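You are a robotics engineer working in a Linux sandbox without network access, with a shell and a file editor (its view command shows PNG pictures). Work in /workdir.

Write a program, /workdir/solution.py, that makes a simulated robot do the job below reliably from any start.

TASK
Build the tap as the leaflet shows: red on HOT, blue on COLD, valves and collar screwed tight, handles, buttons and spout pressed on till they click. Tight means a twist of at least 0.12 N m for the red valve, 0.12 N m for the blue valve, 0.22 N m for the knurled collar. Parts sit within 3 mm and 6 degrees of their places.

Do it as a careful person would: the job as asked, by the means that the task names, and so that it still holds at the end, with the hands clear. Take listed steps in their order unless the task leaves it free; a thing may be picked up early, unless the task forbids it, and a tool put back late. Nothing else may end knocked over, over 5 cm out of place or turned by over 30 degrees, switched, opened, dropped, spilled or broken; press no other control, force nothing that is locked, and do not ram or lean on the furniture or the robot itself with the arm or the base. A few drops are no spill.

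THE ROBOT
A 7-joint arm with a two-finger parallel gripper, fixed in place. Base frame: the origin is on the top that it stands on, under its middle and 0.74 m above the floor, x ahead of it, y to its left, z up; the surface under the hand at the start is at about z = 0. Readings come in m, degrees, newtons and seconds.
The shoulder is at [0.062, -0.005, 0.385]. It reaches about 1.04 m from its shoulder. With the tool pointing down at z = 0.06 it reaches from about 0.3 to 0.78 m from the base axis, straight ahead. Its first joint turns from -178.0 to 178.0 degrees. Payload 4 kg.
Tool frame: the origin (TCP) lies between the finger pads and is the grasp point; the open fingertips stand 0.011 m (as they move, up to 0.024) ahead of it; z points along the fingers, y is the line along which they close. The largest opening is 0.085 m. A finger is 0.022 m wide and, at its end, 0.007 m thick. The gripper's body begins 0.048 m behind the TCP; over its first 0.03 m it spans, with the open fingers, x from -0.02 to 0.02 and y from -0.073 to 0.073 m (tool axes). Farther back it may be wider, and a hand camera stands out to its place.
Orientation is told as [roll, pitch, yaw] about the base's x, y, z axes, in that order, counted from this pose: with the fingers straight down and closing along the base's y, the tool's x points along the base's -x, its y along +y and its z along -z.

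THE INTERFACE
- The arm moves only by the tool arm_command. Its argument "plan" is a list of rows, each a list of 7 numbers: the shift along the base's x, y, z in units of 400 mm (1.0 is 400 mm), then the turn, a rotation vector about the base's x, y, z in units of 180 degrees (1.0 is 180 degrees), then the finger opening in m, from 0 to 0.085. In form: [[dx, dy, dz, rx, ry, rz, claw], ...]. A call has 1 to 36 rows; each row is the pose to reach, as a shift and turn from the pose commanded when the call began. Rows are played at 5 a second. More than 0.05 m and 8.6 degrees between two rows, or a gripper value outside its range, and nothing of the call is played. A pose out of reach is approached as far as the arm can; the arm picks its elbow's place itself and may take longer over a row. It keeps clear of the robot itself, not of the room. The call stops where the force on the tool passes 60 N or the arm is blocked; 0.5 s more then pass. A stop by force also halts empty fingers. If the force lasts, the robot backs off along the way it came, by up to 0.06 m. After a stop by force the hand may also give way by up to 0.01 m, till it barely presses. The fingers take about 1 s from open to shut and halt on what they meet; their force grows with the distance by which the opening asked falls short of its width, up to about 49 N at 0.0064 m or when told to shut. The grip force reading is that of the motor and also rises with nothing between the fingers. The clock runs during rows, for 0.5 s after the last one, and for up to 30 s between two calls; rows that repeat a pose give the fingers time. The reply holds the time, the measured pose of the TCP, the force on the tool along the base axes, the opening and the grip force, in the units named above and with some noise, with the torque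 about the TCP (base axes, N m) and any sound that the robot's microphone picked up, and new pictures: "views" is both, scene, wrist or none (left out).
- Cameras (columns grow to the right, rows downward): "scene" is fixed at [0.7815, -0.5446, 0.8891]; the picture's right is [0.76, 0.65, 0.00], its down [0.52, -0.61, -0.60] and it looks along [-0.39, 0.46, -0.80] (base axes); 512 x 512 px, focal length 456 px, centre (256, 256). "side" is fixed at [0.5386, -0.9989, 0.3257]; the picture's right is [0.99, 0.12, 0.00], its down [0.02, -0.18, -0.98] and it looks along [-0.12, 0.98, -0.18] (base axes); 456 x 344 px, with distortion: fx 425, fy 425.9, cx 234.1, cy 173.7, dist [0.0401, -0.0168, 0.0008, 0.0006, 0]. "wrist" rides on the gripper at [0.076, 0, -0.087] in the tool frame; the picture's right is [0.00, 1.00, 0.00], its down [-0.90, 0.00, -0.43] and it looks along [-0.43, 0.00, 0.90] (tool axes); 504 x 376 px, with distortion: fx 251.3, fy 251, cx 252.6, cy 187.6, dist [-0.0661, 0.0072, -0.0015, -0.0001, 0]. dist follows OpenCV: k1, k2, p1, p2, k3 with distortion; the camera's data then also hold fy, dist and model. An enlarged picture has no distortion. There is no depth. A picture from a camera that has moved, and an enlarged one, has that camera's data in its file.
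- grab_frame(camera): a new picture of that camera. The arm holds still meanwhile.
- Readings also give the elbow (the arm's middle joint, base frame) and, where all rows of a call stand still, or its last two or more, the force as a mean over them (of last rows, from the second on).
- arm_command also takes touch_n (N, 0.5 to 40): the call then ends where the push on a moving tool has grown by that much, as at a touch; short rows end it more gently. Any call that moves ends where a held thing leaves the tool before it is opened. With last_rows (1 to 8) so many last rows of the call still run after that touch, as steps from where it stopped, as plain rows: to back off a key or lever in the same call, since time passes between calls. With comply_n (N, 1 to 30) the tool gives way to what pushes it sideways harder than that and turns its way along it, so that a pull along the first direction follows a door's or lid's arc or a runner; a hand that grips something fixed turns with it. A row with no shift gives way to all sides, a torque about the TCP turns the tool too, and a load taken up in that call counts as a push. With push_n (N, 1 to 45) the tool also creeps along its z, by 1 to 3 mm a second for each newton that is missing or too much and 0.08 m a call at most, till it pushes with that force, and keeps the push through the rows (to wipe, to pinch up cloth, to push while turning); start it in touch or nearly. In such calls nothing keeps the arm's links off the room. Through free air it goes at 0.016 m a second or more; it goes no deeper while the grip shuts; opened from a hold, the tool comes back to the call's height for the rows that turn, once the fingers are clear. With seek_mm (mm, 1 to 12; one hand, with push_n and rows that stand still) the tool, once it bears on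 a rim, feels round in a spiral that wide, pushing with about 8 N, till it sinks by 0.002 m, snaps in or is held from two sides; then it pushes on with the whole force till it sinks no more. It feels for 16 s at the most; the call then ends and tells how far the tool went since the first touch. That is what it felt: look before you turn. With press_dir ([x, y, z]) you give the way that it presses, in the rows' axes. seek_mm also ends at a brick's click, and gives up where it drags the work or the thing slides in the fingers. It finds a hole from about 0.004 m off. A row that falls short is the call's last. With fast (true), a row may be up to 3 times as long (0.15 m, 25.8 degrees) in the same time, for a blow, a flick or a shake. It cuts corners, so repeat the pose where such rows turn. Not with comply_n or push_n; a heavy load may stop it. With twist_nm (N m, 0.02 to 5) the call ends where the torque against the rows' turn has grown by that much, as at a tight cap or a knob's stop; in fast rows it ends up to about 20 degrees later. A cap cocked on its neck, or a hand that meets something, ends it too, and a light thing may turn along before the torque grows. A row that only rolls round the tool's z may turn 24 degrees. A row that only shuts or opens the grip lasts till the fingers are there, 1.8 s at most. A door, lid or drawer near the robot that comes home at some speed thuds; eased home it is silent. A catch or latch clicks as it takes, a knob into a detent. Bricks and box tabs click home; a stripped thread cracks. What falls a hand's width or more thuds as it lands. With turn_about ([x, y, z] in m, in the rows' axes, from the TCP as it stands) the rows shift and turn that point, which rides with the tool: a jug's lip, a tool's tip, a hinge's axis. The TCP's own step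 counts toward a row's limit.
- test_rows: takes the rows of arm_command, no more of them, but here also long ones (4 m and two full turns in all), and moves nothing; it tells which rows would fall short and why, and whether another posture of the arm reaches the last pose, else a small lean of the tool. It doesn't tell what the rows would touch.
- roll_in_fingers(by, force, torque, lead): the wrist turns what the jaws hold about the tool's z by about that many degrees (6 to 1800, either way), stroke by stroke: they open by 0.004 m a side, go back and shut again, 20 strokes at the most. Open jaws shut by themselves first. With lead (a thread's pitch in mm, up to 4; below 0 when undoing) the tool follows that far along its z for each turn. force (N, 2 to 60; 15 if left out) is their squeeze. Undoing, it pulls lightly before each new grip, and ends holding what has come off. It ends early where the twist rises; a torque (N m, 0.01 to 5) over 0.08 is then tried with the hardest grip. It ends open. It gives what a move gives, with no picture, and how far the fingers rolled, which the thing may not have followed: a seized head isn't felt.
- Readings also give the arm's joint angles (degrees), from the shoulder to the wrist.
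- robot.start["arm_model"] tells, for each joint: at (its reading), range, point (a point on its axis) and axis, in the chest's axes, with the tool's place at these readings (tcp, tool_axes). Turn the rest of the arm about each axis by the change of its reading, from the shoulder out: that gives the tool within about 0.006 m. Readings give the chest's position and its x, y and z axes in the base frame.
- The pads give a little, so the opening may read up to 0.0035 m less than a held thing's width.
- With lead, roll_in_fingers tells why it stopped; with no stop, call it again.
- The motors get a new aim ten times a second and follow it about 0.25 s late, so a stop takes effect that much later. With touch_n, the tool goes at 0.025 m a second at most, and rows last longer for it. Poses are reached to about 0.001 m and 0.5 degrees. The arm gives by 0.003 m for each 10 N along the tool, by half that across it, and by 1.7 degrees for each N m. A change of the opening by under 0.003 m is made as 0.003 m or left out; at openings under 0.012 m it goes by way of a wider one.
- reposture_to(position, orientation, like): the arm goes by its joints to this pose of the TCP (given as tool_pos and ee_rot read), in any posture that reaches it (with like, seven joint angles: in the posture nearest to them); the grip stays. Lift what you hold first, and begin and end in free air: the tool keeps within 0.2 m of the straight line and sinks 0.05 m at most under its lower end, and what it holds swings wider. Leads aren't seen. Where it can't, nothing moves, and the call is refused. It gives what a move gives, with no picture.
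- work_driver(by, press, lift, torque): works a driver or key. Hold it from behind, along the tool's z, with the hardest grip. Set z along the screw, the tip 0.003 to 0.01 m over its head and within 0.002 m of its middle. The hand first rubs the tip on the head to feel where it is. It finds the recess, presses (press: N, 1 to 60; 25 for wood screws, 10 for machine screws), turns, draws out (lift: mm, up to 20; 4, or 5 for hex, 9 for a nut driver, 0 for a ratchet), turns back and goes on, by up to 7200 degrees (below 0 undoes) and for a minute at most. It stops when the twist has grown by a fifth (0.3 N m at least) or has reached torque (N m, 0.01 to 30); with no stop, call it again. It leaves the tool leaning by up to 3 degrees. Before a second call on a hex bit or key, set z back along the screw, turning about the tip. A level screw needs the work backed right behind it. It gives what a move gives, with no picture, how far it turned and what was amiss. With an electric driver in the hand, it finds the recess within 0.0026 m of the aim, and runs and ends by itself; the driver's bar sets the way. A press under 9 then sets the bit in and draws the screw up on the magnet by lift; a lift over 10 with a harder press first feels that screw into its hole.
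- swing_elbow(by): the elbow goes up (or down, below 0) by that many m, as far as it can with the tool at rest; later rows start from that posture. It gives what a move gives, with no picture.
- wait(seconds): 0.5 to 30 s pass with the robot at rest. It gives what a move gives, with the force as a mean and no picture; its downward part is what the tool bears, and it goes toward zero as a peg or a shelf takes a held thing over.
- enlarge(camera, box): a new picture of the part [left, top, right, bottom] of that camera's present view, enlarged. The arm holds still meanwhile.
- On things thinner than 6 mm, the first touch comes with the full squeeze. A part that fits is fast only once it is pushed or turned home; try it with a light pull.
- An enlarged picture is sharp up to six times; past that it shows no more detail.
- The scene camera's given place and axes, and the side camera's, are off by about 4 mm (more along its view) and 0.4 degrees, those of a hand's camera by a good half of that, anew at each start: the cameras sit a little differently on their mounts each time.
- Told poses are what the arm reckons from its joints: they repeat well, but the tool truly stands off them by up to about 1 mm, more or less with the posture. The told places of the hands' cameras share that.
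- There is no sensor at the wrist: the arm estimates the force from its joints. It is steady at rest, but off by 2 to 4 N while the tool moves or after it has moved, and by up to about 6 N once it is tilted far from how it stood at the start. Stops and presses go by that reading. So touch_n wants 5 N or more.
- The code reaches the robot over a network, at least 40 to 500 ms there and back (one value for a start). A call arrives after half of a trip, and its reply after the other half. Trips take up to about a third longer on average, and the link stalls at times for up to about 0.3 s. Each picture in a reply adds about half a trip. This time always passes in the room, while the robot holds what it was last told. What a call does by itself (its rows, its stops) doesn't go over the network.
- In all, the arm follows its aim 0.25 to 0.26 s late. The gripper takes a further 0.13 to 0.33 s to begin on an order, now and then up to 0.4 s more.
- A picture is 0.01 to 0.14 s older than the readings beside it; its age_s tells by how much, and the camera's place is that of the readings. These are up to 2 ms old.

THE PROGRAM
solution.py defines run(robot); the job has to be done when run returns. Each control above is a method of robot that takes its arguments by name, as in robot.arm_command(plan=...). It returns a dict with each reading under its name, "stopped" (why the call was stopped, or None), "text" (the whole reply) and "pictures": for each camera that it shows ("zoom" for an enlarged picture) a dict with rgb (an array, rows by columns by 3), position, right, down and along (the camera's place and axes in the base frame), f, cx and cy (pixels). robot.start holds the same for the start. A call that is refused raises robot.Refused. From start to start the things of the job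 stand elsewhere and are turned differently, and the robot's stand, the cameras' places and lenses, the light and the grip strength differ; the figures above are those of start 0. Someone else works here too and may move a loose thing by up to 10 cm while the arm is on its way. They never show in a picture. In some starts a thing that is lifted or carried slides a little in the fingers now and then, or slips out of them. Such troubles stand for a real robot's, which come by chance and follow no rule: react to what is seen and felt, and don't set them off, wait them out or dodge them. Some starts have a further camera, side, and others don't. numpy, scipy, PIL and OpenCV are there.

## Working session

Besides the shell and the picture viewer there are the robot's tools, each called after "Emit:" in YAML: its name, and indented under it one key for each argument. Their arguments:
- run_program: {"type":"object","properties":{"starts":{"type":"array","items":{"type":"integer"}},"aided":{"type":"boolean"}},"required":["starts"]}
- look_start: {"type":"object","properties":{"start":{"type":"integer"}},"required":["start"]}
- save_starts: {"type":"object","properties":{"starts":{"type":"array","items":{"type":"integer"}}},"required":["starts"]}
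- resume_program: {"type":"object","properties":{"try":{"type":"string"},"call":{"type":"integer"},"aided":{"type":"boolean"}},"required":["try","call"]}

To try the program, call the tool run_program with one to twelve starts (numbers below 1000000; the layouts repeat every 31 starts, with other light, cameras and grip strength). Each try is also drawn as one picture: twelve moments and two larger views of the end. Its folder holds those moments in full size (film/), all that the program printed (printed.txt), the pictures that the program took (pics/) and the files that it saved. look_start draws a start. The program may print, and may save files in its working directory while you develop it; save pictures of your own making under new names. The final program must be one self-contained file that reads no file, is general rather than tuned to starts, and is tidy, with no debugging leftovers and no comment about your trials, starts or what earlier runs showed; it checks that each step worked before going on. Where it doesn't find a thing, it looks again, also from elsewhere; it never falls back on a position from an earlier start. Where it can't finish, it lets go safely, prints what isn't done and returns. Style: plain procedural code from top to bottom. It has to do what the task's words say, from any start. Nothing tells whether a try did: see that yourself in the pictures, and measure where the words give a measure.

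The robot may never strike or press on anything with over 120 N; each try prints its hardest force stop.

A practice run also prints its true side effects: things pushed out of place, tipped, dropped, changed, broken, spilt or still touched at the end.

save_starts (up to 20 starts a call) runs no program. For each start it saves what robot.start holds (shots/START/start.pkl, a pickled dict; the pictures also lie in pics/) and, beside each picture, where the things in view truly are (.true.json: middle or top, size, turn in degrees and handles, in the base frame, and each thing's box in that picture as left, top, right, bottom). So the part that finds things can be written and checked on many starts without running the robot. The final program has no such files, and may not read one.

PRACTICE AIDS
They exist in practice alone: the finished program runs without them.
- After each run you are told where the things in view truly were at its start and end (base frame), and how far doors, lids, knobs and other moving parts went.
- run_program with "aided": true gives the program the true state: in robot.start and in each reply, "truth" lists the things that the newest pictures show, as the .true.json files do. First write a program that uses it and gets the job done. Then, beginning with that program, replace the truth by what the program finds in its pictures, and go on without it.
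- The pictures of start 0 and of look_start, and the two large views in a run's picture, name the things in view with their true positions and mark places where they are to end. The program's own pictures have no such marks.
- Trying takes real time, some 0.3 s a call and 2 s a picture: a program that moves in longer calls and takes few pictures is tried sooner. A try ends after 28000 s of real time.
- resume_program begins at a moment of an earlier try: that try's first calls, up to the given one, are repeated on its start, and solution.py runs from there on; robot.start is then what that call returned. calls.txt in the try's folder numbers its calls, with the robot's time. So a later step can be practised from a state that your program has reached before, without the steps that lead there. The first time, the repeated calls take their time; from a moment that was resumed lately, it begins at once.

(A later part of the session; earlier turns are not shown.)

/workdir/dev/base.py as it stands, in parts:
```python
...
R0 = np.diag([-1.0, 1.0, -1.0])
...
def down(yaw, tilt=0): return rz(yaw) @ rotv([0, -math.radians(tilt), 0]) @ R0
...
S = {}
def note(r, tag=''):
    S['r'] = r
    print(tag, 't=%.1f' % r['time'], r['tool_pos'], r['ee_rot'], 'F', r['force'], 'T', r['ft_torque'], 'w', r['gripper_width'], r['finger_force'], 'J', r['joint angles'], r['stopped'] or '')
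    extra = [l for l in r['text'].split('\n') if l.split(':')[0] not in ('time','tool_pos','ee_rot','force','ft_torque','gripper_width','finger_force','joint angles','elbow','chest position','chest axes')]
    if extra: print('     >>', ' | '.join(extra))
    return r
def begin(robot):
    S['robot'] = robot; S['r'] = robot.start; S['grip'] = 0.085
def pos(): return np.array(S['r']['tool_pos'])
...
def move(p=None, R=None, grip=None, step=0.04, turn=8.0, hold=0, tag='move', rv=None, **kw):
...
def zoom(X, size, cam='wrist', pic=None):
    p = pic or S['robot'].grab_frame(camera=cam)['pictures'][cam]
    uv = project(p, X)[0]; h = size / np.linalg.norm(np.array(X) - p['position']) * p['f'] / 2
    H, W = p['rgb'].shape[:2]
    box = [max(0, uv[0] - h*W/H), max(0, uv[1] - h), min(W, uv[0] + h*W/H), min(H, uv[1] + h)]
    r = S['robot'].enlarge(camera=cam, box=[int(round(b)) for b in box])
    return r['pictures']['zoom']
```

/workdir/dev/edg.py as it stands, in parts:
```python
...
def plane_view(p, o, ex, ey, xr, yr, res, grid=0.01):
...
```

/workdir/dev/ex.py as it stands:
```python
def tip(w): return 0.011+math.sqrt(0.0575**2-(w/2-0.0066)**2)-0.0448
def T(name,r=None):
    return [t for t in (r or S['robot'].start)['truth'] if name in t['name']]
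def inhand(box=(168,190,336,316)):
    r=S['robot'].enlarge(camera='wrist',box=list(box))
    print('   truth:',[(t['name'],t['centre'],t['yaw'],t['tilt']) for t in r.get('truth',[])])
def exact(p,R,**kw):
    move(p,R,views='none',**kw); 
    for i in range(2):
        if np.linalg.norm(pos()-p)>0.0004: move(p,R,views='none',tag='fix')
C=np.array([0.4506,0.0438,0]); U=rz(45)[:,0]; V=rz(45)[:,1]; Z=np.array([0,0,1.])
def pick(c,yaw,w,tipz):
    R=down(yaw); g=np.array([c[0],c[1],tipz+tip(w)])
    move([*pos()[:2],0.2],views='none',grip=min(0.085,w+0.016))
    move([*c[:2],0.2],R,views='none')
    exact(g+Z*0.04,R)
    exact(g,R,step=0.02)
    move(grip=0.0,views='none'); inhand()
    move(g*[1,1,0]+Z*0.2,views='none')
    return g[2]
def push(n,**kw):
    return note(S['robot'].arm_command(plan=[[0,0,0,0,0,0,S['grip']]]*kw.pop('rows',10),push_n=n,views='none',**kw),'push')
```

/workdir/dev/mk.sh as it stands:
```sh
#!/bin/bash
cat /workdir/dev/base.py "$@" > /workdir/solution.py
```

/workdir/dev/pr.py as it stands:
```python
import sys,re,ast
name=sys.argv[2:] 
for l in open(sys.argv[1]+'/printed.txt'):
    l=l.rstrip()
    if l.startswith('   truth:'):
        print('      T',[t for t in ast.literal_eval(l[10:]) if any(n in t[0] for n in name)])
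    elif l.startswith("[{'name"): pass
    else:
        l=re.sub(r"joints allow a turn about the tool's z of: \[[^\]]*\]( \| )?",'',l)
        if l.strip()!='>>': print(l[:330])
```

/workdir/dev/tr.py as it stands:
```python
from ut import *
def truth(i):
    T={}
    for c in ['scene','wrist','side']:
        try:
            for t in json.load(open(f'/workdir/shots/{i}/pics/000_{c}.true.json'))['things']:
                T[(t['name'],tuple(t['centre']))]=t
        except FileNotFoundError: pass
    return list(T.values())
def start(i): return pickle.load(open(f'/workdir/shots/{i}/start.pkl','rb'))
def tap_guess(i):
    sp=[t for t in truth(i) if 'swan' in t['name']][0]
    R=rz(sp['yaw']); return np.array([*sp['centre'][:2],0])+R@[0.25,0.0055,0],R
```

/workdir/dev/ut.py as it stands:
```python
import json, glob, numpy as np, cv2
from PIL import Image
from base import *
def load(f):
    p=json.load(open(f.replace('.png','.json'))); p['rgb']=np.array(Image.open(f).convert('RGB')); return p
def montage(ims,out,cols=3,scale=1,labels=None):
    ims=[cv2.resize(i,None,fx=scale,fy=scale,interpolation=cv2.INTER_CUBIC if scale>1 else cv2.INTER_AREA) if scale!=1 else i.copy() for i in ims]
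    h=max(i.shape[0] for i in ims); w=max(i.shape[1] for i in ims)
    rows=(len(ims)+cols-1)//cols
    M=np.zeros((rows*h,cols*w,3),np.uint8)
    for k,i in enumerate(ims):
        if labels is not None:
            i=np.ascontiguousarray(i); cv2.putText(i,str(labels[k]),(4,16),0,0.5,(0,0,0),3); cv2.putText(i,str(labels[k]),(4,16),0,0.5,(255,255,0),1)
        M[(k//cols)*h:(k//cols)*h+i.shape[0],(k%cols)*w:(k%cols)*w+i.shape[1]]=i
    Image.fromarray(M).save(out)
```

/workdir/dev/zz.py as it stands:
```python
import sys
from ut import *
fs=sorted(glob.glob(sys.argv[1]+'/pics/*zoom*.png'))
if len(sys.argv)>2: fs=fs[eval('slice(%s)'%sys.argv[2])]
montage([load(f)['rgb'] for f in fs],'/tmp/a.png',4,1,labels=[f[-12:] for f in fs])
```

View /tmp/a.png

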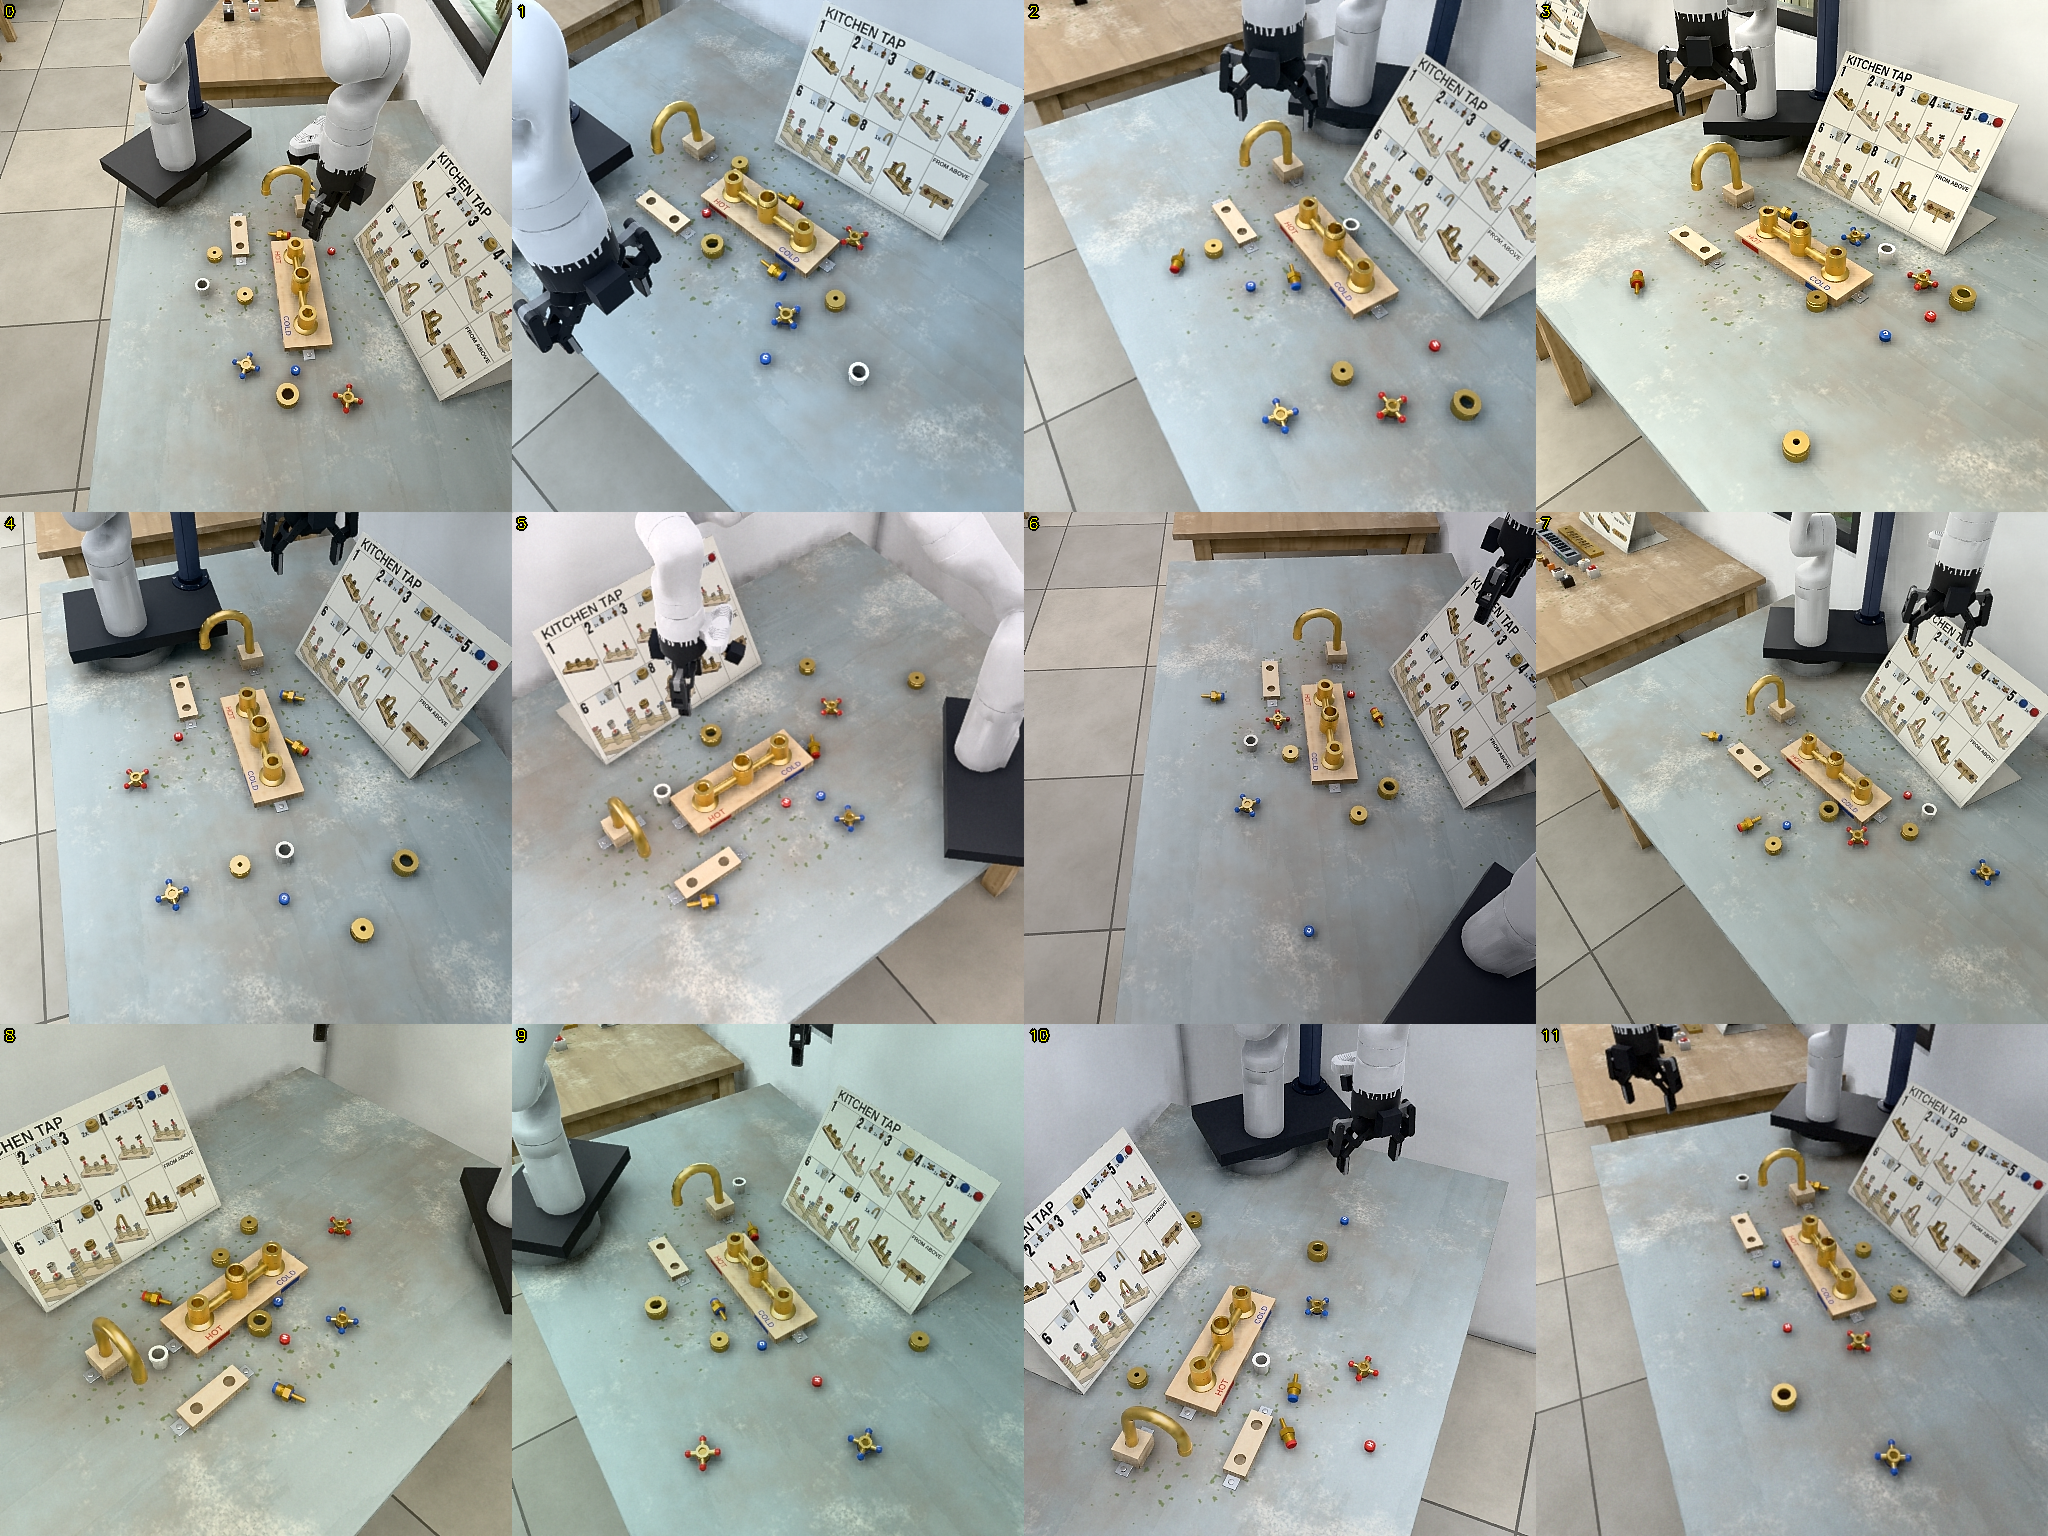

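```bash
cd /workdir/dev; cat > /tmp/v.py <<'E'
import sys; sys.path.insert(0,'/workdir/dev')
from tr import *
from edg import *
ims=[]
for i in (0,4,10):
    p=start(i)['pictures']['scene']
    ims.append(plane_view(p,[0,0,0.1],[1,0,0],[0,1,0],(-0.3,0.3),(-0.3,0.3),0.001,0.05))
for i in (0,8,10):
    p=start(i)['pictures']['scene']; c,R=tap_guess(i)
    ims.append(plane_view(p,c,R[:,0],R[:,1],(-0.9,1.2),(-0.9,1.2),0.0035,0.2))
montage(ims,'/tmp/a.png',3,1)
print(start(0)['arm_model'])
print([t for t in truth(0) if 'leaf' in t['name']])
E
python /tmp/v.py
```

```text
{'at': [20.41, 35.09, 44.5, 91.04, -26.43, 64.83, -149.62], 'range': [[-175.0, 175.0], [-126.0, 126.0], [-175.0, 175.0], [2.0, 145.0], [-175.0, 175.0], [-117.0, 117.0], [-175.0, 175.0]], 'point': [[0.06, 0.0, -0.1283], [0.0619, -0.005, 0.0], [0.1774, 0.0312, 0.1722], [0.2926, 0.0789, 0.3418], [0.4574, -0.0108, 0.2506], [0.5402, -0.0591, 0.2056], [0.5404, -0.059, 0.0382]], 'axis': [[0.0, 0.0, 1.0], [-0.3487, 0.9372, 0.0], [-0.5388, -0.2005, -0.8182], [0.2888, 0.8685, -0.4029], [-0.7815, 0.4569, 0.4248], [0.5048, 0.8633, 0.0001], [-0.0005, 0.0002, 1.0]], 'slides': [False, False, False, False, False, False, False], 'tcp': [0.5405, -0.059, -0.1039], 'tool_axes': [[-1.0, -0.001, -0.0005], [-0.001, 1.0, -0.0002], [0.0005, -0.0002, -1.0]]}
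[{'name': 'leaflet', 'centre': [0.738, 0.111, 0.133], 'size': [0.42, 0.193, 0.265], 'yaw': -33.0, 'tilt': 0, 'foot_top_z': [0.0, 0.265], 'box': [277, 117, 468, 253]}]
```

View /tmp/a.png

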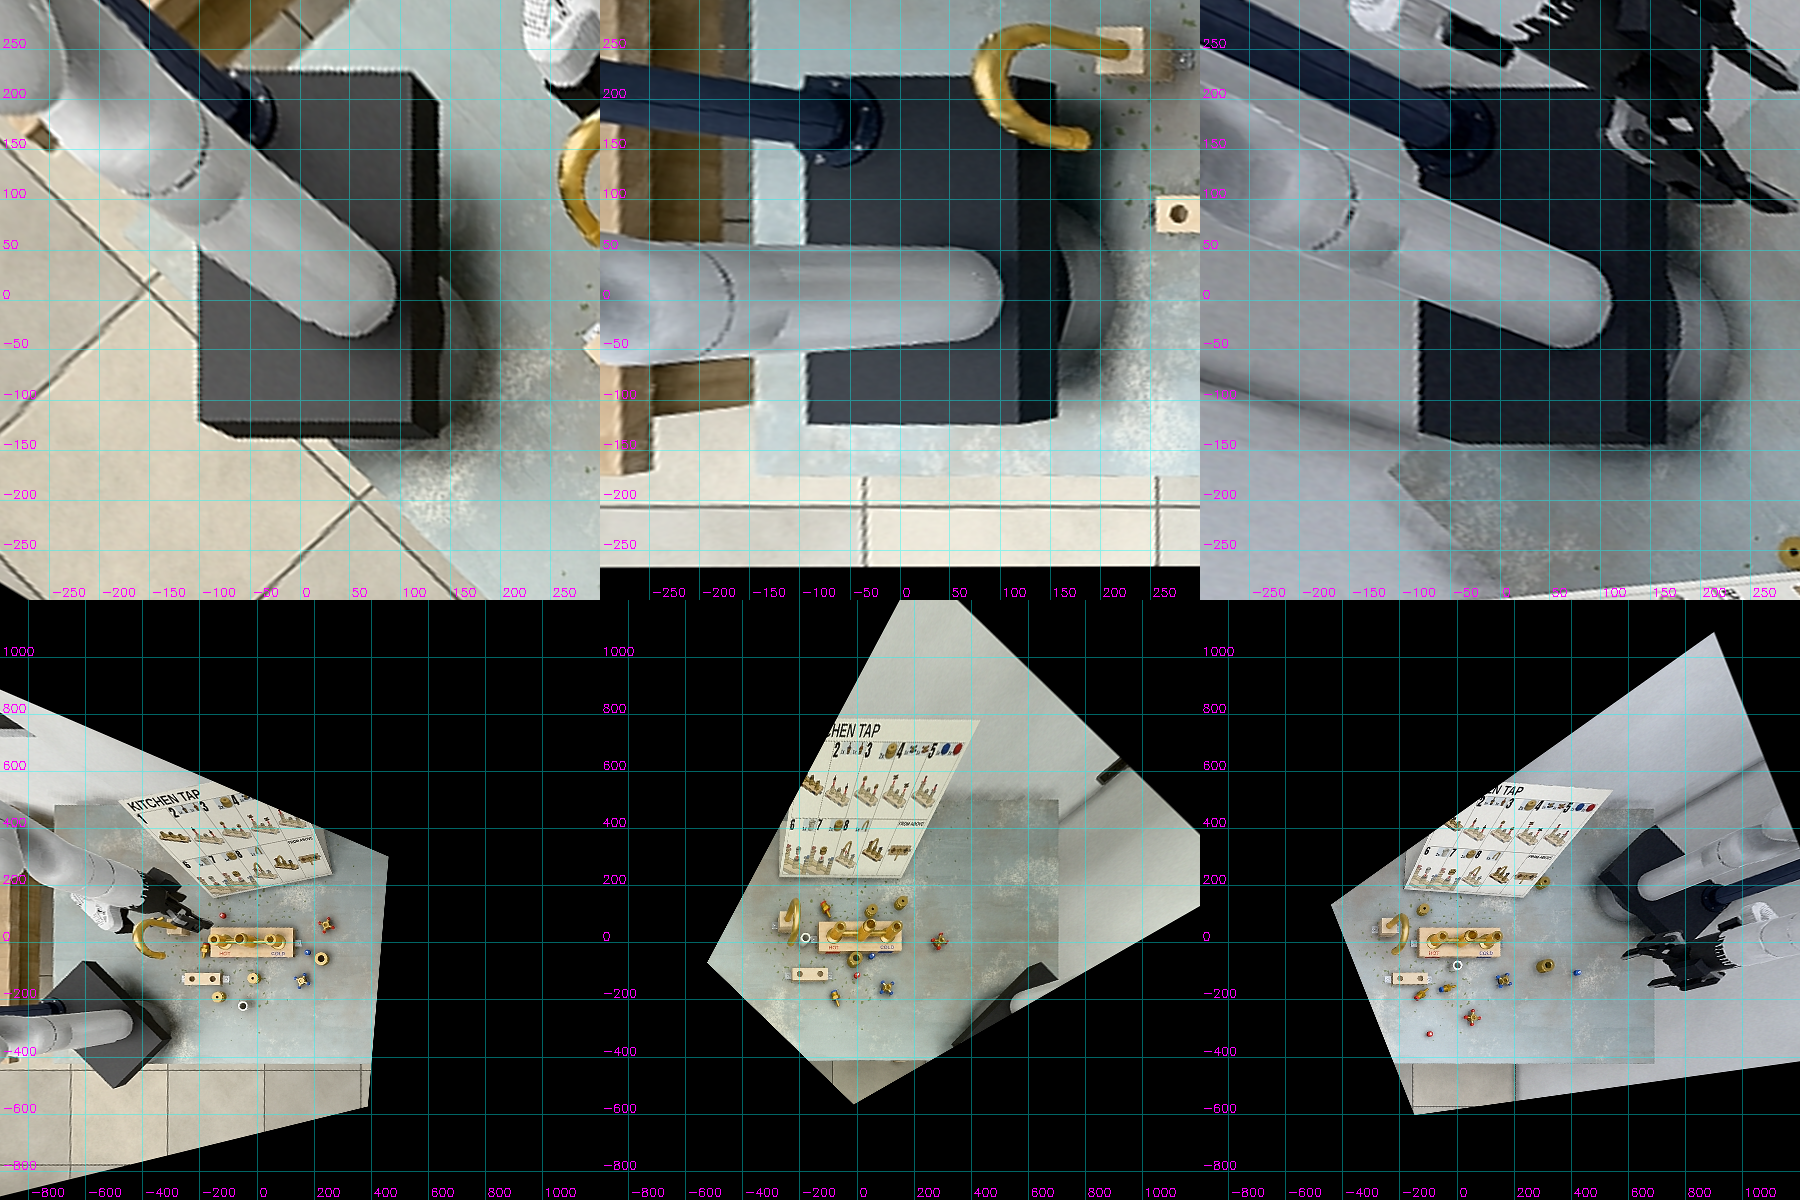

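```bash
cd /workdir; cat > dev/e11.py <<'E'
def spin(step,n,tag):
    for k in range(n):
        r=S['robot'].arm_command(plan=[[0,0,0,0,0,step/180,S['grip']]],views='none'); S['r']=r
        print(tag,r['ee_rot'][2],r['ft_torque'][2],r['force'][2],r['joint angles'][6])
def run(robot):
    begin(robot); S['grip']=0.0
    H=np.array([0.3886,-0.0214,0]); M=H+0.09*U+[0.0003,0.0003,0]
    spin(1.5,16,'undo'); spin(-1.5,17,'tighten')
    move(grip=0.06,views='none')
    spin(1.5,4,'free undo'); spin(-1.5,4,'free tighten')
    move(pos()+Z*0.15,down(135),views='none')
    sp=np.array([0.278,-0.137,0.081])+[0.001,-0.001,0]
    ax=Z*math.cos(math.radians(3))-V*math.sin(math.radians(3)); 
    foot=sp*[1,1,0]+0.057*V+Z*0.0048
    h=0.116; off=-0.004*V
    R=down(315,-15)
    r=robot.test_rows(plan=[list((foot+h*ax+off-pos())/0.4)+[0,0,0,0.045]]); print(r)
    r=robot.test_rows(plan=[list((foot+h*ax+off-pos()+Z*0.13)/0.4)+[0,0,0,0.045]]); print(r)
    e=Rot.from_matrix(R@R0.T).as_euler('xyz',degrees=True)
    note(robot.reposture_to(position=list(foot+h*ax+off-R[:,2]*0.12),orientation=list(e),like=[-25,10,0,130,0,50,160]),'rep')
    move(grip=0.045,views='none')
    exact(foot+h*ax+off-R[:,2]*0.05,R); inhand((126,100,378,288))
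    exact(foot+h*ax+off,R,step=0.01); inhand((126,100,378,288))
    if np.linalg.norm(pos()-(foot+h*ax+off))>0.003: return
    move(grip=0,views='none'); inhand((126,100,378,288))
    move(pos()+ax*0.06,step=0.01,views='none'); inhand((126,100,378,288))
    R=down(315,-12); M=M+off
    move(pos()*[1,1,0]+Z*(h+0.16),R,views='none')
    move(M+Z*(h+0.16),R,views='none')
    exact(M+Z*(h+0.105),R); inhand((126,100,378,288)); inhand((200,130,304,208))
    zoom(M+Z*0.15,0.25,'side'); zoom(M+Z*0.10,0.08,'side')
    move(M+Z*(h+0.05),step=0.002,touch_n=6,views='none',tag='spout'); print('bottom',pos()[2]-h); inhand((126,100,378,288))
    for n in (10,15,20,25,30,35,40,45):
        r=push(n,rows=10,press_dir=[0,0,-1]); print('bottom',pos()[2]-h); inhand((126,100,378,288))
        if 'heard' in r['text']: break
    zoom(M+Z*0.15,0.25,'side')
E
dev/mk.sh dev/ex.py dev/e11.py
```

```text
(no output)
```

Emit:
resume_program:
  try: "011_start2"
  call: 205
  aided: true

```text
start 2: the program ran to its end; ended at 562 s after 82 calls; force stops 0; side effects: mixer spout is still touched; picture: runs/013_start2/film.png
truly, at the start (base frame, m): valve shroud middle [0.7, 0.107, 0.01], turned 97.0 degrees; valve shroud middle [0.498, -0.183, 0.01], turned -170.0 degrees; white spout liner middle [0.386, 0.066, 0.016], turned -62.0 degrees; red valve middle [0.543, -0.238, 0.012], turned -87.0 degrees; red cross handle middle [0.74, 0.192, 0.011], turned -132.0 degrees; red index button middle [0.609, 0.249, 0.008], turned -55.0 degrees; blue valve middle [0.526, -0.017, 0.012], turned -66.0 degrees; blue cross handle middle [0.797, 0.028, 0.011], turned 121.0 degrees; blue index button middle [0.567, -0.088, 0.008], turned -7.0 degrees; knurled collar middle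 [0.707, 0.303, 0.012], turned 105.0 degrees; swan neck spout middle [0.278, -0.137, 0.081], turned 45.0 degrees; leaflet middle [0.317, 0.24, 0.133], turned 45.0 degrees
truly, at the end (base frame, m): valve shroud middle [0.7, 0.107, 0.01], turned 97.0 degrees; valve shroud middle [0.389, -0.021, 0.08], turned -171.0 degrees; red cross handle middle [0.389, -0.021, 0.104], turned -135.0 degrees; red index button middle [0.389, -0.021, 0.118], turned -55.0 degrees; blue valve middle [0.526, -0.017, 0.012], turned -66.0 degrees; blue cross handle middle [0.797, 0.028, 0.011], turned 121.0 degrees; blue index button middle [0.567, -0.088, 0.008], turned -7.0 degrees; knurled collar middle [0.453, 0.043, 0.083], turned 41.0 degrees; swan neck spout middle [0.488, 0.007, 0.131], turned 45.0 degrees; leaflet middle [0.317, 0.24, 0.133], turned 45.0 degrees
, 123.8] 
     >> mean force: [-3.58, 0.01, 18.09] | joints allow a turn about the tool's z of: [360.0, -100.0]
bottom 0.054099999999999995
   truth: [('valve shroud', [0.7, 0.107, 0.01], 97.0, 0), ('valve shroud', [0.389, -0.021, 0.08], -171.0, 0), ('white spout liner', [0.453, 0.043, 0.076], -61.0, 0), ('red cross handle', [0.389, -0.021, 0.104], -135.0, 0), ('red index button', [0.389, -0.021, 0.118], -55.0, 0), ('blue valve', [0.526, -0.017, 0.012], -66.0, 90), ('blue cross handle', [0.797, 0.028, 0.011], 121.0, 0), ('blue index button', [0.567, -0.088, 0.008], -7.0, 0), ('knurled collar', [0.453, 0.043, 0.083], 41.0, 0), ('swan neck spout', [0.489, 0.007, 0.131], 45.0, 1), ('leaflet', [0.317, 0.24, 0.133], 45.0, 0)]
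push t=557.5 [0.4565, 0.0395, 0.17] [-0.4, 11.9, -45.1] F [-4.8, 0.0, 22.5] T [-0.1, 0.34, -0.07] w 0.0209 41.0 J [-17.8, 40.0, -25.6, 105.0, 10.3, 46.8, 123.7] 
     >> mean force: [-4.74, -0.33, 22.99] | joints allow a turn about the tool's z of: [360.0, -100.0]
bottom 0.054000000000000006
   truth: [('valve shroud', [0.7, 0.107, 0.01], 97.0, 0), ('valve shroud', [0.389, -0.021, 0.08], -171.0, 0), ('white spout liner', [0.453, 0.043, 0.076], -61.0, 0), ('red cross handle', [0.389, -0.021, 0.104], -135.0, 0), ('red index button', [0.389, -0.021, 0.118], -55.0, 0), ('blue valve', [0.526, -0.017, 0.012], -66.0, 90), ('blue cross handle', [0.797, 0.028, 0.011], 121.0, 0), ('blue index button', [0.567, -0.088, 0.008], -7.0, 0), ('knurled collar', [0.453, 0.043, 0.083], 41.0, 0), ('swan neck spout', [0.49, 0.007, 0.131], 45.0, 1), ('leaflet', [0.317, 0.24, 0.133], 45.0, 0)]
push t=560.5 [0.4546, 0.0397, 0.1688] [-0.2, 11.9, -45.1] F [-7.7, -1.2, 29.8] T [0.09, 0.34, -0.29] w 0.0209 41.1 J [-18.0, 39.9, -25.7, 105.6, 10.3, 46.1, 123.7] 
     >> mean force: [-6.68, -0.54, 27.9] | joints allow a turn about the tool's z of: [360.0, -100.0] | heard: snap
bottom 0.0528
   truth: [('valve shroud', [0.7, 0.107, 0.01], 97.0, 0), ('valve shroud', [0.389, -0.021, 0.08], -171.0, 0), ('white spout liner', [0.453, 0.043, 0.076], -61.0, 0), ('red cross handle', [0.389, -0.021, 0.104], -135.0, 0), ('red index button', [0.389, -0.021, 0.118], -55.0, 0), ('blue valve', [0.526, -0.017, 0.012], -66.0, 90), ('blue cross handle', [0.797, 0.028, 0.011], 121.0, 0), ('blue index button', [0.567, -0.088, 0.008], -7.0, 0), ('knurled collar', [0.453, 0.043, 0.083], 41.0, 0), ('swan neck spout', [0.488, 0.007, 0.131], 45.0, 0), ('leaflet', [0.317, 0.24, 0.133], 45.0, 0)]
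```

```bash
cd /workdir; python dev/pr.py runs/013_start2 swan | cut -c1-420 | head -90; cd dev; python zz.py ../runs/013_start2 -16,None
```

```text
undo 136.3 -0.38 1.9 -31.7
undo 137.8 -0.45 3.0 -30.8
undo 139.4 -0.46 1.8 -29.8
undo 141.3 -0.45 2.2 -28.6
undo 142.9 -0.38 1.6 -27.6
undo 143.9 -0.7 2.7 -27.1
undo 144.7 -0.92 1.3 -26.5
undo 146.3 -1.13 3.4 -25.5
undo 147.9 -1.07 2.3 -24.6
undo 149.5 -0.5 0.6 -23.6
undo 151.5 -0.66 1.7 -22.1
undo 153.1 -0.57 1.3 -21.1
undo 154.7 -0.3 1.3 -20.0
undo 156.6 -0.24 1.4 -18.9
undo 158.1 -0.23 2.6 -18.0
undo 159.6 -0.06 0.4 -17.1
tighten 157.9 -0.04 0.5 -18.2
tighten 156.5 -0.07 0.6 -19.1
tighten 155.3 0.0 0.3 -19.9
tighten 153.8 0.12 0.0 -20.8
tighten 152.5 -0.13 0.3 -21.7
tighten 151.2 0.36 0.3 -22.5
tighten 150.0 0.13 2.2 -23.2
tighten 148.4 0.49 -0.4 -24.2
tighten 147.1 0.32 -0.4 -25.0
tighten 145.9 0.46 -0.3 -25.8
tighten 144.5 0.74 -0.4 -26.6
tighten 143.3 0.58 0.6 -27.3
tighten 141.6 0.64 -0.2 -28.4
tighten 140.0 0.72 -0.1 -29.5
tighten 138.4 0.64 0.0 -30.4
tighten 136.8 0.44 0.1 -31.4
tighten 135.1 0.53 -0.3 -32.5
move t=496.3 [0.4527, 0.0413, 0.0973] [0.0, -0.5, 133.9] F [-0.9, -0.1, 0.0] T [-0.04, 0.0, -0.24] w 0.06 0.1 J [13.2, 41.9, 10.8, 116.9, -19.4, 23.2, -33.2]
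     >> mean force: [-1.07, -0.1, -0.16] | 
free undo 135.5 -0.13 -0.1 -32.2
free undo 136.9 -0.27 0.3 -31.3
free undo 138.4 -0.06 0.0 -30.4
free undo 140.2 -0.11 0.0 -29.3
free tighten 138.7 -0.15 0.0 -30.2
free tighten 137.2 -0.19 0.0 -31.2
free tighten 135.7 -0.19 -0.5 -32.1
free tighten 134.2 -0.24 0.0 -33.1
move t=506.1 [0.4528, 0.0415, 0.2469] [0.1, 0.3, 134.7] F [-0.5, 1.0, -0.9] T [-0.25, 0.04, -0.23] w 0.06 0.0 J [20.6, 23.5, 19.6, 110.7, -10.1, 47.3, -40.9]
{'stopped': None, 'text': 'would fall short: row 1 (row 1: joint 4 at its end (1 is at the shoulder); short by 0.046 m and 0.0 degrees; no clear posture reaches the last pose from here; it does with the tool turned by [-11.0, 11.0, 0.0] degrees about the base axes)', 'would fall short': 'row 1 (row 1: joint 4 at its end (1 is at
{'stopped': None, 'text': 'every row is in reach', 'every row is in reach': '', 'truth': [{'name': 'valve shroud', 'centre': [0.7, 0.107, 0.01], 'size': [0.037, 0.037, 0.02], 'yaw': 97.0, 'tilt': 0, 'foot_top_z': [0.0, 0.02]}, {'name': 'valve shroud', 'centre': [0.389, -0.021, 0.08], 'size': [0.037, 0.037, 0.02], 'yaw': -171.0, 
rep t=518.2 [0.2679, -0.1266, 0.2357] [-0.1, 15.3, -45.2] F [0.2, 0.2, 0.2] T [0.19, 0.18, -0.13] w 0.06 0.0 J [-37.7, 18.5, -3.5, 124.2, -2.1, 52.4, 170.6]
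move t=519.6 [0.2678, -0.1267, 0.2357] [0.3, 15.0, -45.1] F [0.2, -0.2, 0.4] T [0.2, 0.2, -0.12] w 0.0452 0.1 J [-38.1, 18.3, -3.5, 124.4, -2.4, 52.1, 171.2]
     >> mean force: [0.17, -0.16, 0.34] | 
move t=521.5 [0.2554, -0.1143, 0.1699] [-0.4, 14.9, -44.8] F [-0.9, 1.2, -0.7] T [-0.24, 0.02, -0.07] w 0.0452 0.0 J [-43.7, 27.4, -12.6, 131.4, 4.8, 36.4, 162.7]
fix t=522.4 [0.2552, -0.1145, 0.1686] [-0.2, 15.3, -45.3] F [-1.0, 1.0, -0.5] T [-0.22, 0.04, -0.09] w 0.0452 0.0 J [-44.2, 27.9, -12.7, 131.2, 4.4, 36.6, 163.0]
fix t=523.4 [0.2543, -0.1138, 0.1689] [0.3, 15.0, -44.5] F [-0.9, -0.1, -0.2] T [-0.08, -0.03, -0.22] w 0.0452 0.0 J [-46.1, 27.9, -15.0, 131.6, 5.8, 36.1, 162.2]
      T [('swan neck spout', [0.278, -0.137, 0.081], 45.0, 3)]
move t=525.4 [0.2456, -0.1047, 0.1208] [0.0, 14.8, -45.1] F [-0.9, -0.1, -0.2] T [-0.03, 0.02, 0.12] w 0.0452 0.1 J [-45.2, 36.1, -15.1, 135.7, 13.3, 24.2, 153.9]
      T [('swan neck spout', [0.278, -0.137, 0.081], 45.0, 3)]
move t=527.8 [0.2458, -0.1048, 0.1211] [0.0, 14.7, -45.1] F [-0.9, -0.3, 0.4] T [0.02, 0.07, 0.12] w 0.0209 40.7 J [-45.2, 36.0, -15.0, 135.7, 13.3, 24.2, 153.9]
     >> mean force: [-0.92, -0.26, -0.09] | 
      T [('swan neck spout', [0.278, -0.136, 0.081], 45.0, 3)]
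move t=530.0 [0.2477, -0.106, 0.1807] [0.0, 14.8, -45.1] F [-1.0, 0.6, -2.5] T [-0.06, 0.04, -0.24] w 0.0209 40.5 J [-50.5, 25.8, -21.3, 132.7, 8.6, 37.8, 157.4]
      T [('swan neck spout', [0.28, -0.138, 0.141], 45.0, 3)]
move t=531.9 [0.248, -0.1069, 0.2761] [0.2, 12.1, -45.1] F [-0.6, -0.2, -1.6] T [0.13, 0.0, -0.16] w 0.0209 41.0 J [-56.5, 9.4, -25.8, 126.6, 1.1, 56.6, 164.7]
move t=534.0 [0.4562, 0.0408, 0.2752] [-0.4, 11.8, -45.2] F [-1.2, 0.2, -2.7] T [-0.07, -0.21, -0.1] w 0.0209 41.1 J [-21.0, 30.0, -30.2, 98.5, 6.2, 63.0, 124.9]
move t=535.1 [0.4551, 0.0387, 0.2214] [0.0, 12.2, -45.1] F [-1.0, 0.6, -2.0] T [-0.08, -0.01, -0.15] w 0.0209 40.3 J [-20.6, 34.8, -29.0, 102.8, 8.2, 54.3, 124.6]
fix t=536.1 [0.4555, 0.0402, 0.2211] [0.5, 12.0, -44.5] F [-1.1, 0.4, -2.3] T [0.0, -0.04, -0.25] w 0.0209 40.9 J [-20.7, 34.7, -29.2, 103.0, 8.3, 53.7, 125.0]
fix t=537.0 [0.4555, 0.0393, 0.2208] [-0.3, 12.0, -45.2] F [-0.8, 0.1, -2.2] T [0.14, -0.04, -0.33] w 0.0209 41.2 J [-20.2, 34.8, -28.7, 102.6, 8.5, 54.3, 124.2]
      T [('swan neck spout', [0.489, 0.007, 0.183], 45.0, 0)]
      T [('swan neck spout', [0.489, 0.007, 0.183], 45.0, 0)]
spout t=545.2 [0.4548, 0.0398, 0.1706] [-0.2, 11.9, -45.2] F [-1.1, 0.6, 0.2] T [-0.05, 0.09, -0.08] w 0.0209 41.1 J [-17.9, 39.7, -25.6, 105.4, 10.0, 46.5, 123.8] stopped in row 28: the force on the tool changed by as much as was asked; the commanded pose now lies on the row's line, as far along as the tool got
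     >> stopped in row 28: the force on the tool changed by as much as was asked; the commanded pose now lies on the row's line, as far along as the tool got
bottom 0.054599999999999996
      T [('swan neck spout', [0.488, 0.007, 0.132], 45.0, 0)]
push t=548.3 [0.4557, 0.0396, 0.1703] [-0.2, 11.9, -45.2] F [-1.6, 0.3, 6.8] T [-0.05, 0.18, -0.13] w 0.0209 41.0 J [-18.0, 39.8, -25.7, 105.4, 10.1, 46.5, 123.9]
     >> mean force: [-2.05, 0.43, 7.65] | 
bottom 0.0543
      T [('swan neck spout', [0.489, 0.007, 0.132], 45.0, 0)]
push t=551.4 [0.4559, 0.0395, 0.1702] [-0.2, 11.9, -45.2] F [-2.4, 0.1, 13.3] T [-0.04, 0.25, -0.13] w 0.0209 40.6 J [-17.9, 39.8, -25.7, 105.3, 10.1, 46.5, 123.8]
     >> mean force: [-2.34, 0.2, 13.01] | 
bottom 0.054199999999999984
      T [('swan neck spout', [0.489, 0.007, 0.132], 45.0, 1)]
push t=554.4 [0.4562, 0.0394, 0.1701] [-0.3, 12.0, -45.2] F [-3.5, -0.1, 18.0] T [-0.05, 0.33, -0.13] w 0.0209 40.6 J [-17.9, 39.9, -25.7, 105.1, 10.2, 46.7, 123.8]
     >> mean force: [-3.58, 0.01, 18.09] | 
bottom 0.054099999999999995
      T [('swan neck spout', [0.489, 0.007, 0.131], 45.0, 1)]
push t=557.5 [0.4565, 0.0395, 0.17] [-0.4, 11.9, -45.1] F [-4.8, 0.0, 22.5] T [-0.1, 0.34, -0.07] w 0.0209 41.0 J [-17.8, 40.0, -25.6, 105.0, 10.3, 46.8, 123.7]
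     >> mean force: [-4.74, -0.33, 22.99] | 
bottom 0.054000000000000006
      T [('swan neck spout', [0.49, 0.007, 0.131], 45.0, 1)]
push t=560.5 [0.4546, 0.0397, 0.1688] [-0.2, 11.9, -45.1] F [-7.7, -1.2, 29.8] T [0.09, 0.34, -0.29] w 0.0209 41.1 J [-18.0, 39.9, -25.7, 105.6, 10.3, 46.1, 123.7]
     >> mean force: [-6.68, -0.54, 27.9] | heard: snap
bottom 0.0528
```

View /tmp/a.png

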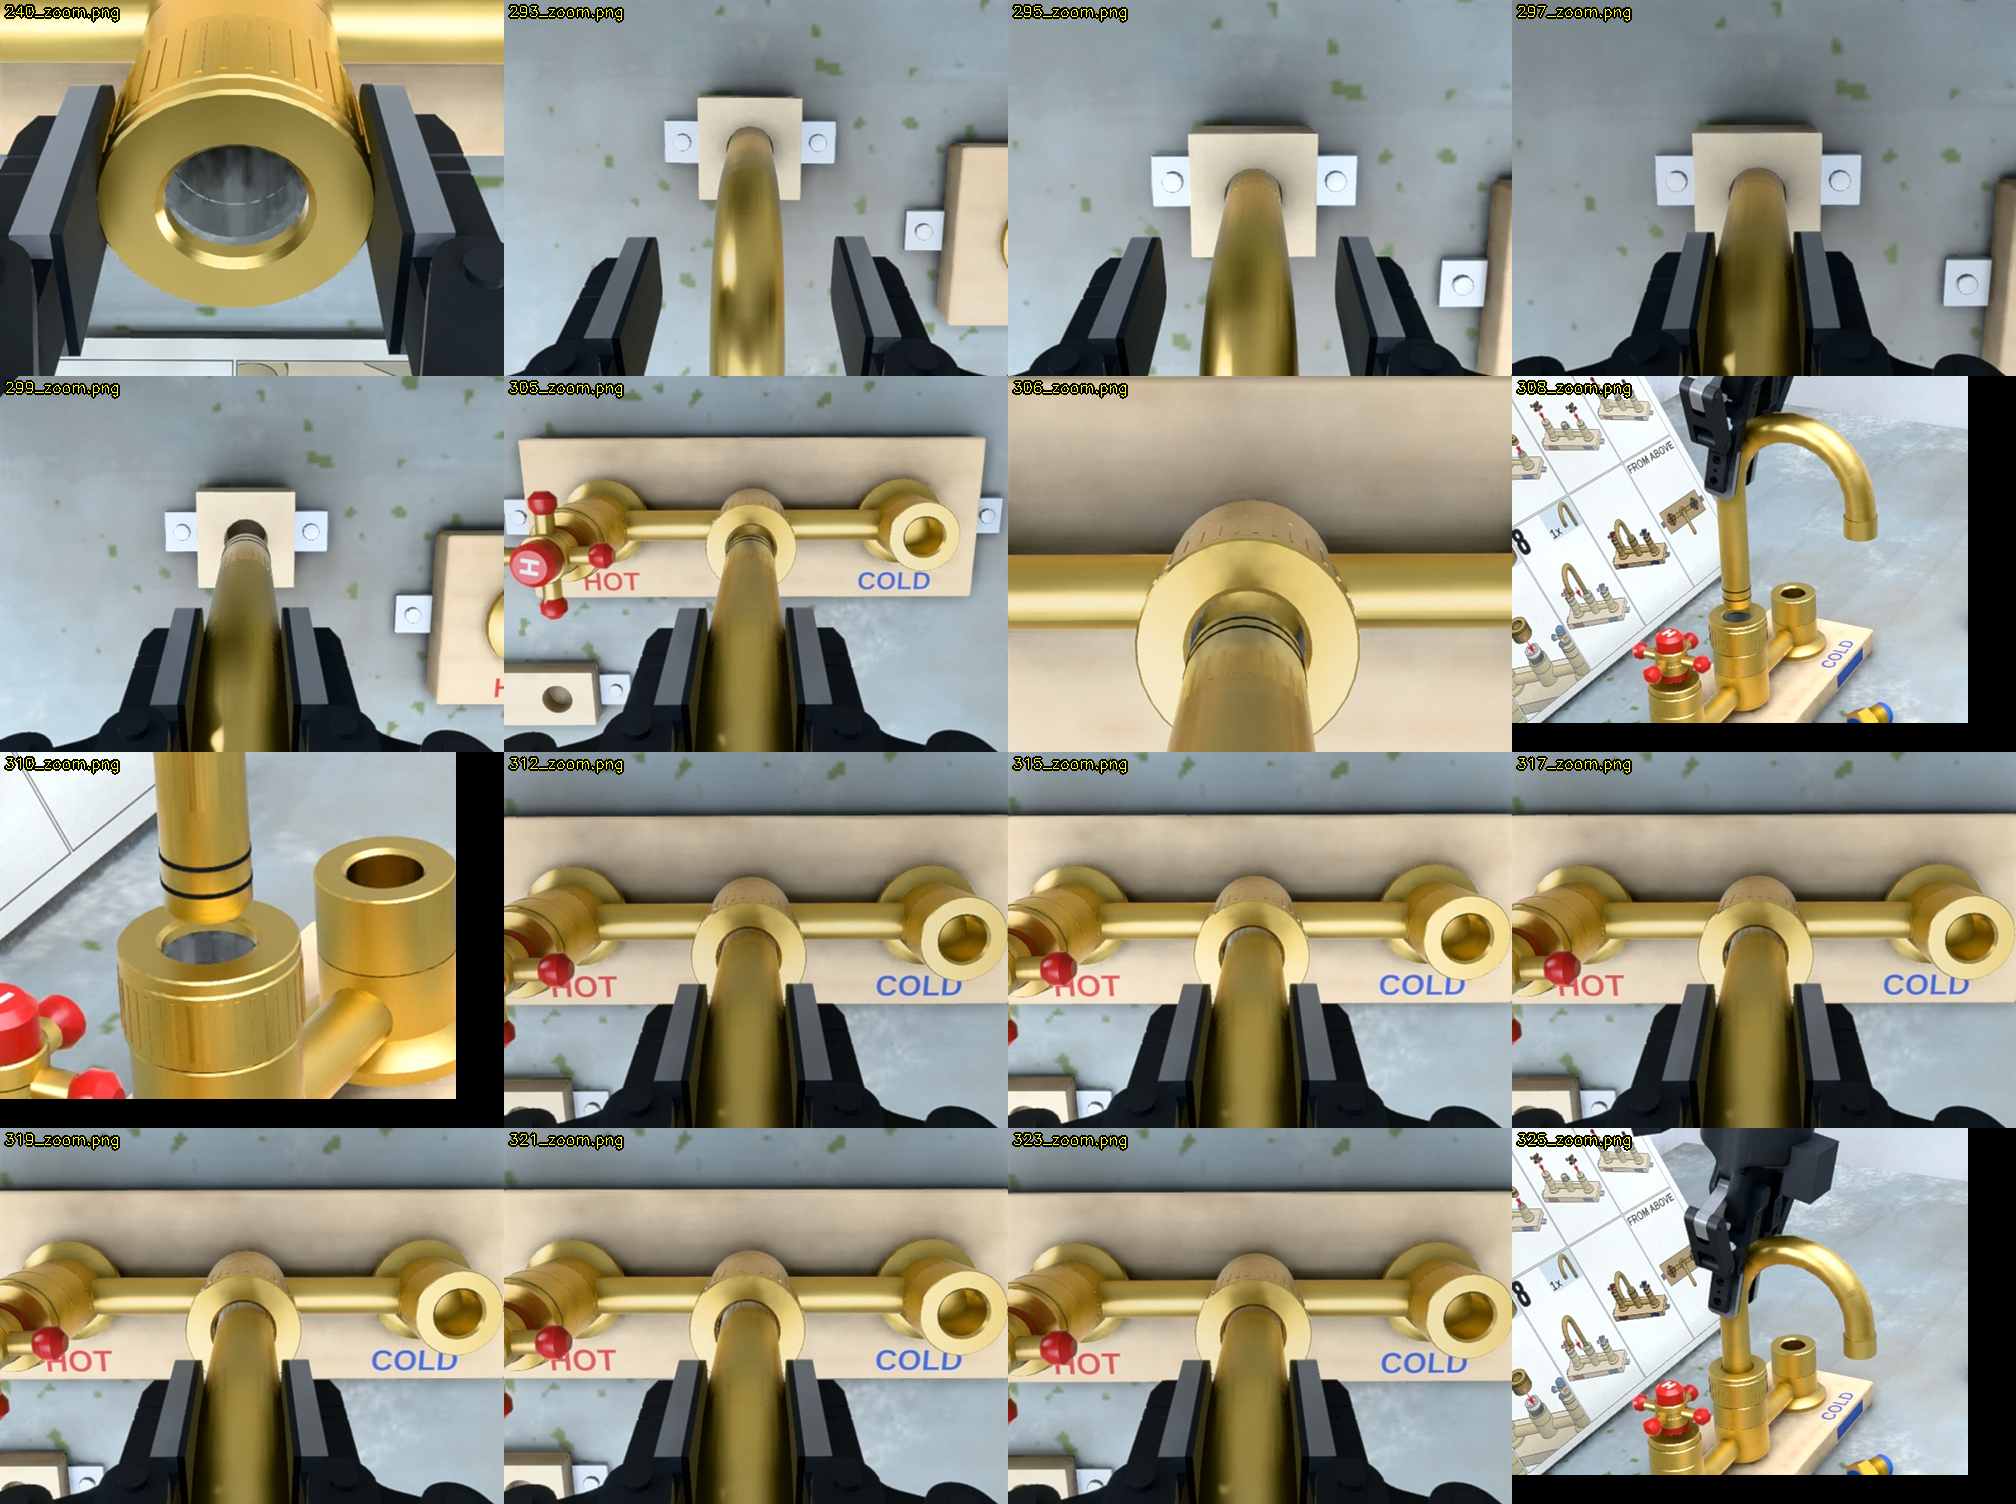

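```bash
cd /workdir; cat runs/013_start2/pics/305_zoom.json | head -c 900; echo; cat > dev/e12.py <<'E'
def run(robot):
    begin(robot)
    r=robot.enlarge(camera='wrist',box=[0,0,504,376]); print({k:v for k,v in r.items() if k!='pictures'}); print({k:v for k,v in r['pictures']['zoom'].items() if k!='rgb'}, r['pictures']['zoom']['rgb'].shape)
    r=robot.enlarge(camera='scene',box=[0,0,512,512]); print({k:v for k,v in r['pictures']['zoom'].items() if k!='rgb'}, r['pictures']['zoom']['rgb'].shape)
    r=robot.enlarge(camera='wrist',box=[100.5,50.2,200.5,150.7]); print({k:v for k,v in r['pictures']['zoom'].items() if k!='rgb'}, r['pictures']['zoom']['rgb'].shape)
    r=robot.enlarge(camera='wrist',box=[400,0,504,60]); print({k:v for k,v in r['pictures']['zoom'].items() if k!='rgb'}, r['pictures']['zoom']['rgb'].shape)
    try:
        r=robot.enlarge(camera='wrist',box=[440,-30,554,60]); print({k:v for k,v in r['pictures']['zoom'].items() if k!='rgb'}, r['pictures']['zoom']['rgb'].shape)
    except robot.Refused as e: print('refused',e)
    def rep(p,R,like):
        e=Rot.from_matrix(R@R0.T).as_euler('xyz',degrees=True)
        try: note(robot.reposture_to(position=list(p),orientation=list(e),like=like),'rep')
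        except robot.Refused as e: print('refused',e)
    rep([0.5,-0.06,0.33],down(45),[0,25,0,90,0,65,-135])
    rep([0.5,-0.06,0.33],down(55),[0,25,0,90,0,65,-125])
    rep([0.45,-0.3,0.3],down(55),[-35,25,0,90,0,65,-90])
    rep([0.45,-0.3,0.3],down(180),[-35,25,0,90,0,65,35])
    rep([0.45,-0.3,0.2],down(180),[-35,25,0,90,0,65,35])
    rep([0.45,0.3,0.3],down(180),[35,25,0,90,0,65,-35])
    rep([0.45,0.3,0.3],down(180),[35,25,0,90,170,-65,145])
    rep([0.45,0.3,0.3],down(180),[35,25,0,90,0,65,-35])
    rep([0.45,-0.3,0.2],down(-90,40),[-35,25,0,90,50,65,100])
E
dev/mk.sh dev/e12.py
```

```text
{"position": [0.4164, 0.0782, 0.3214], "right": [0.7085, 0.7057, -0.0028], "down": [0.6868, -0.6886, 0.2327], "along": [0.1624, -0.1668, -0.9725], "f": 488.2, "cx": 253.1, "cy": 174.5, "age_s": 0.053}
```

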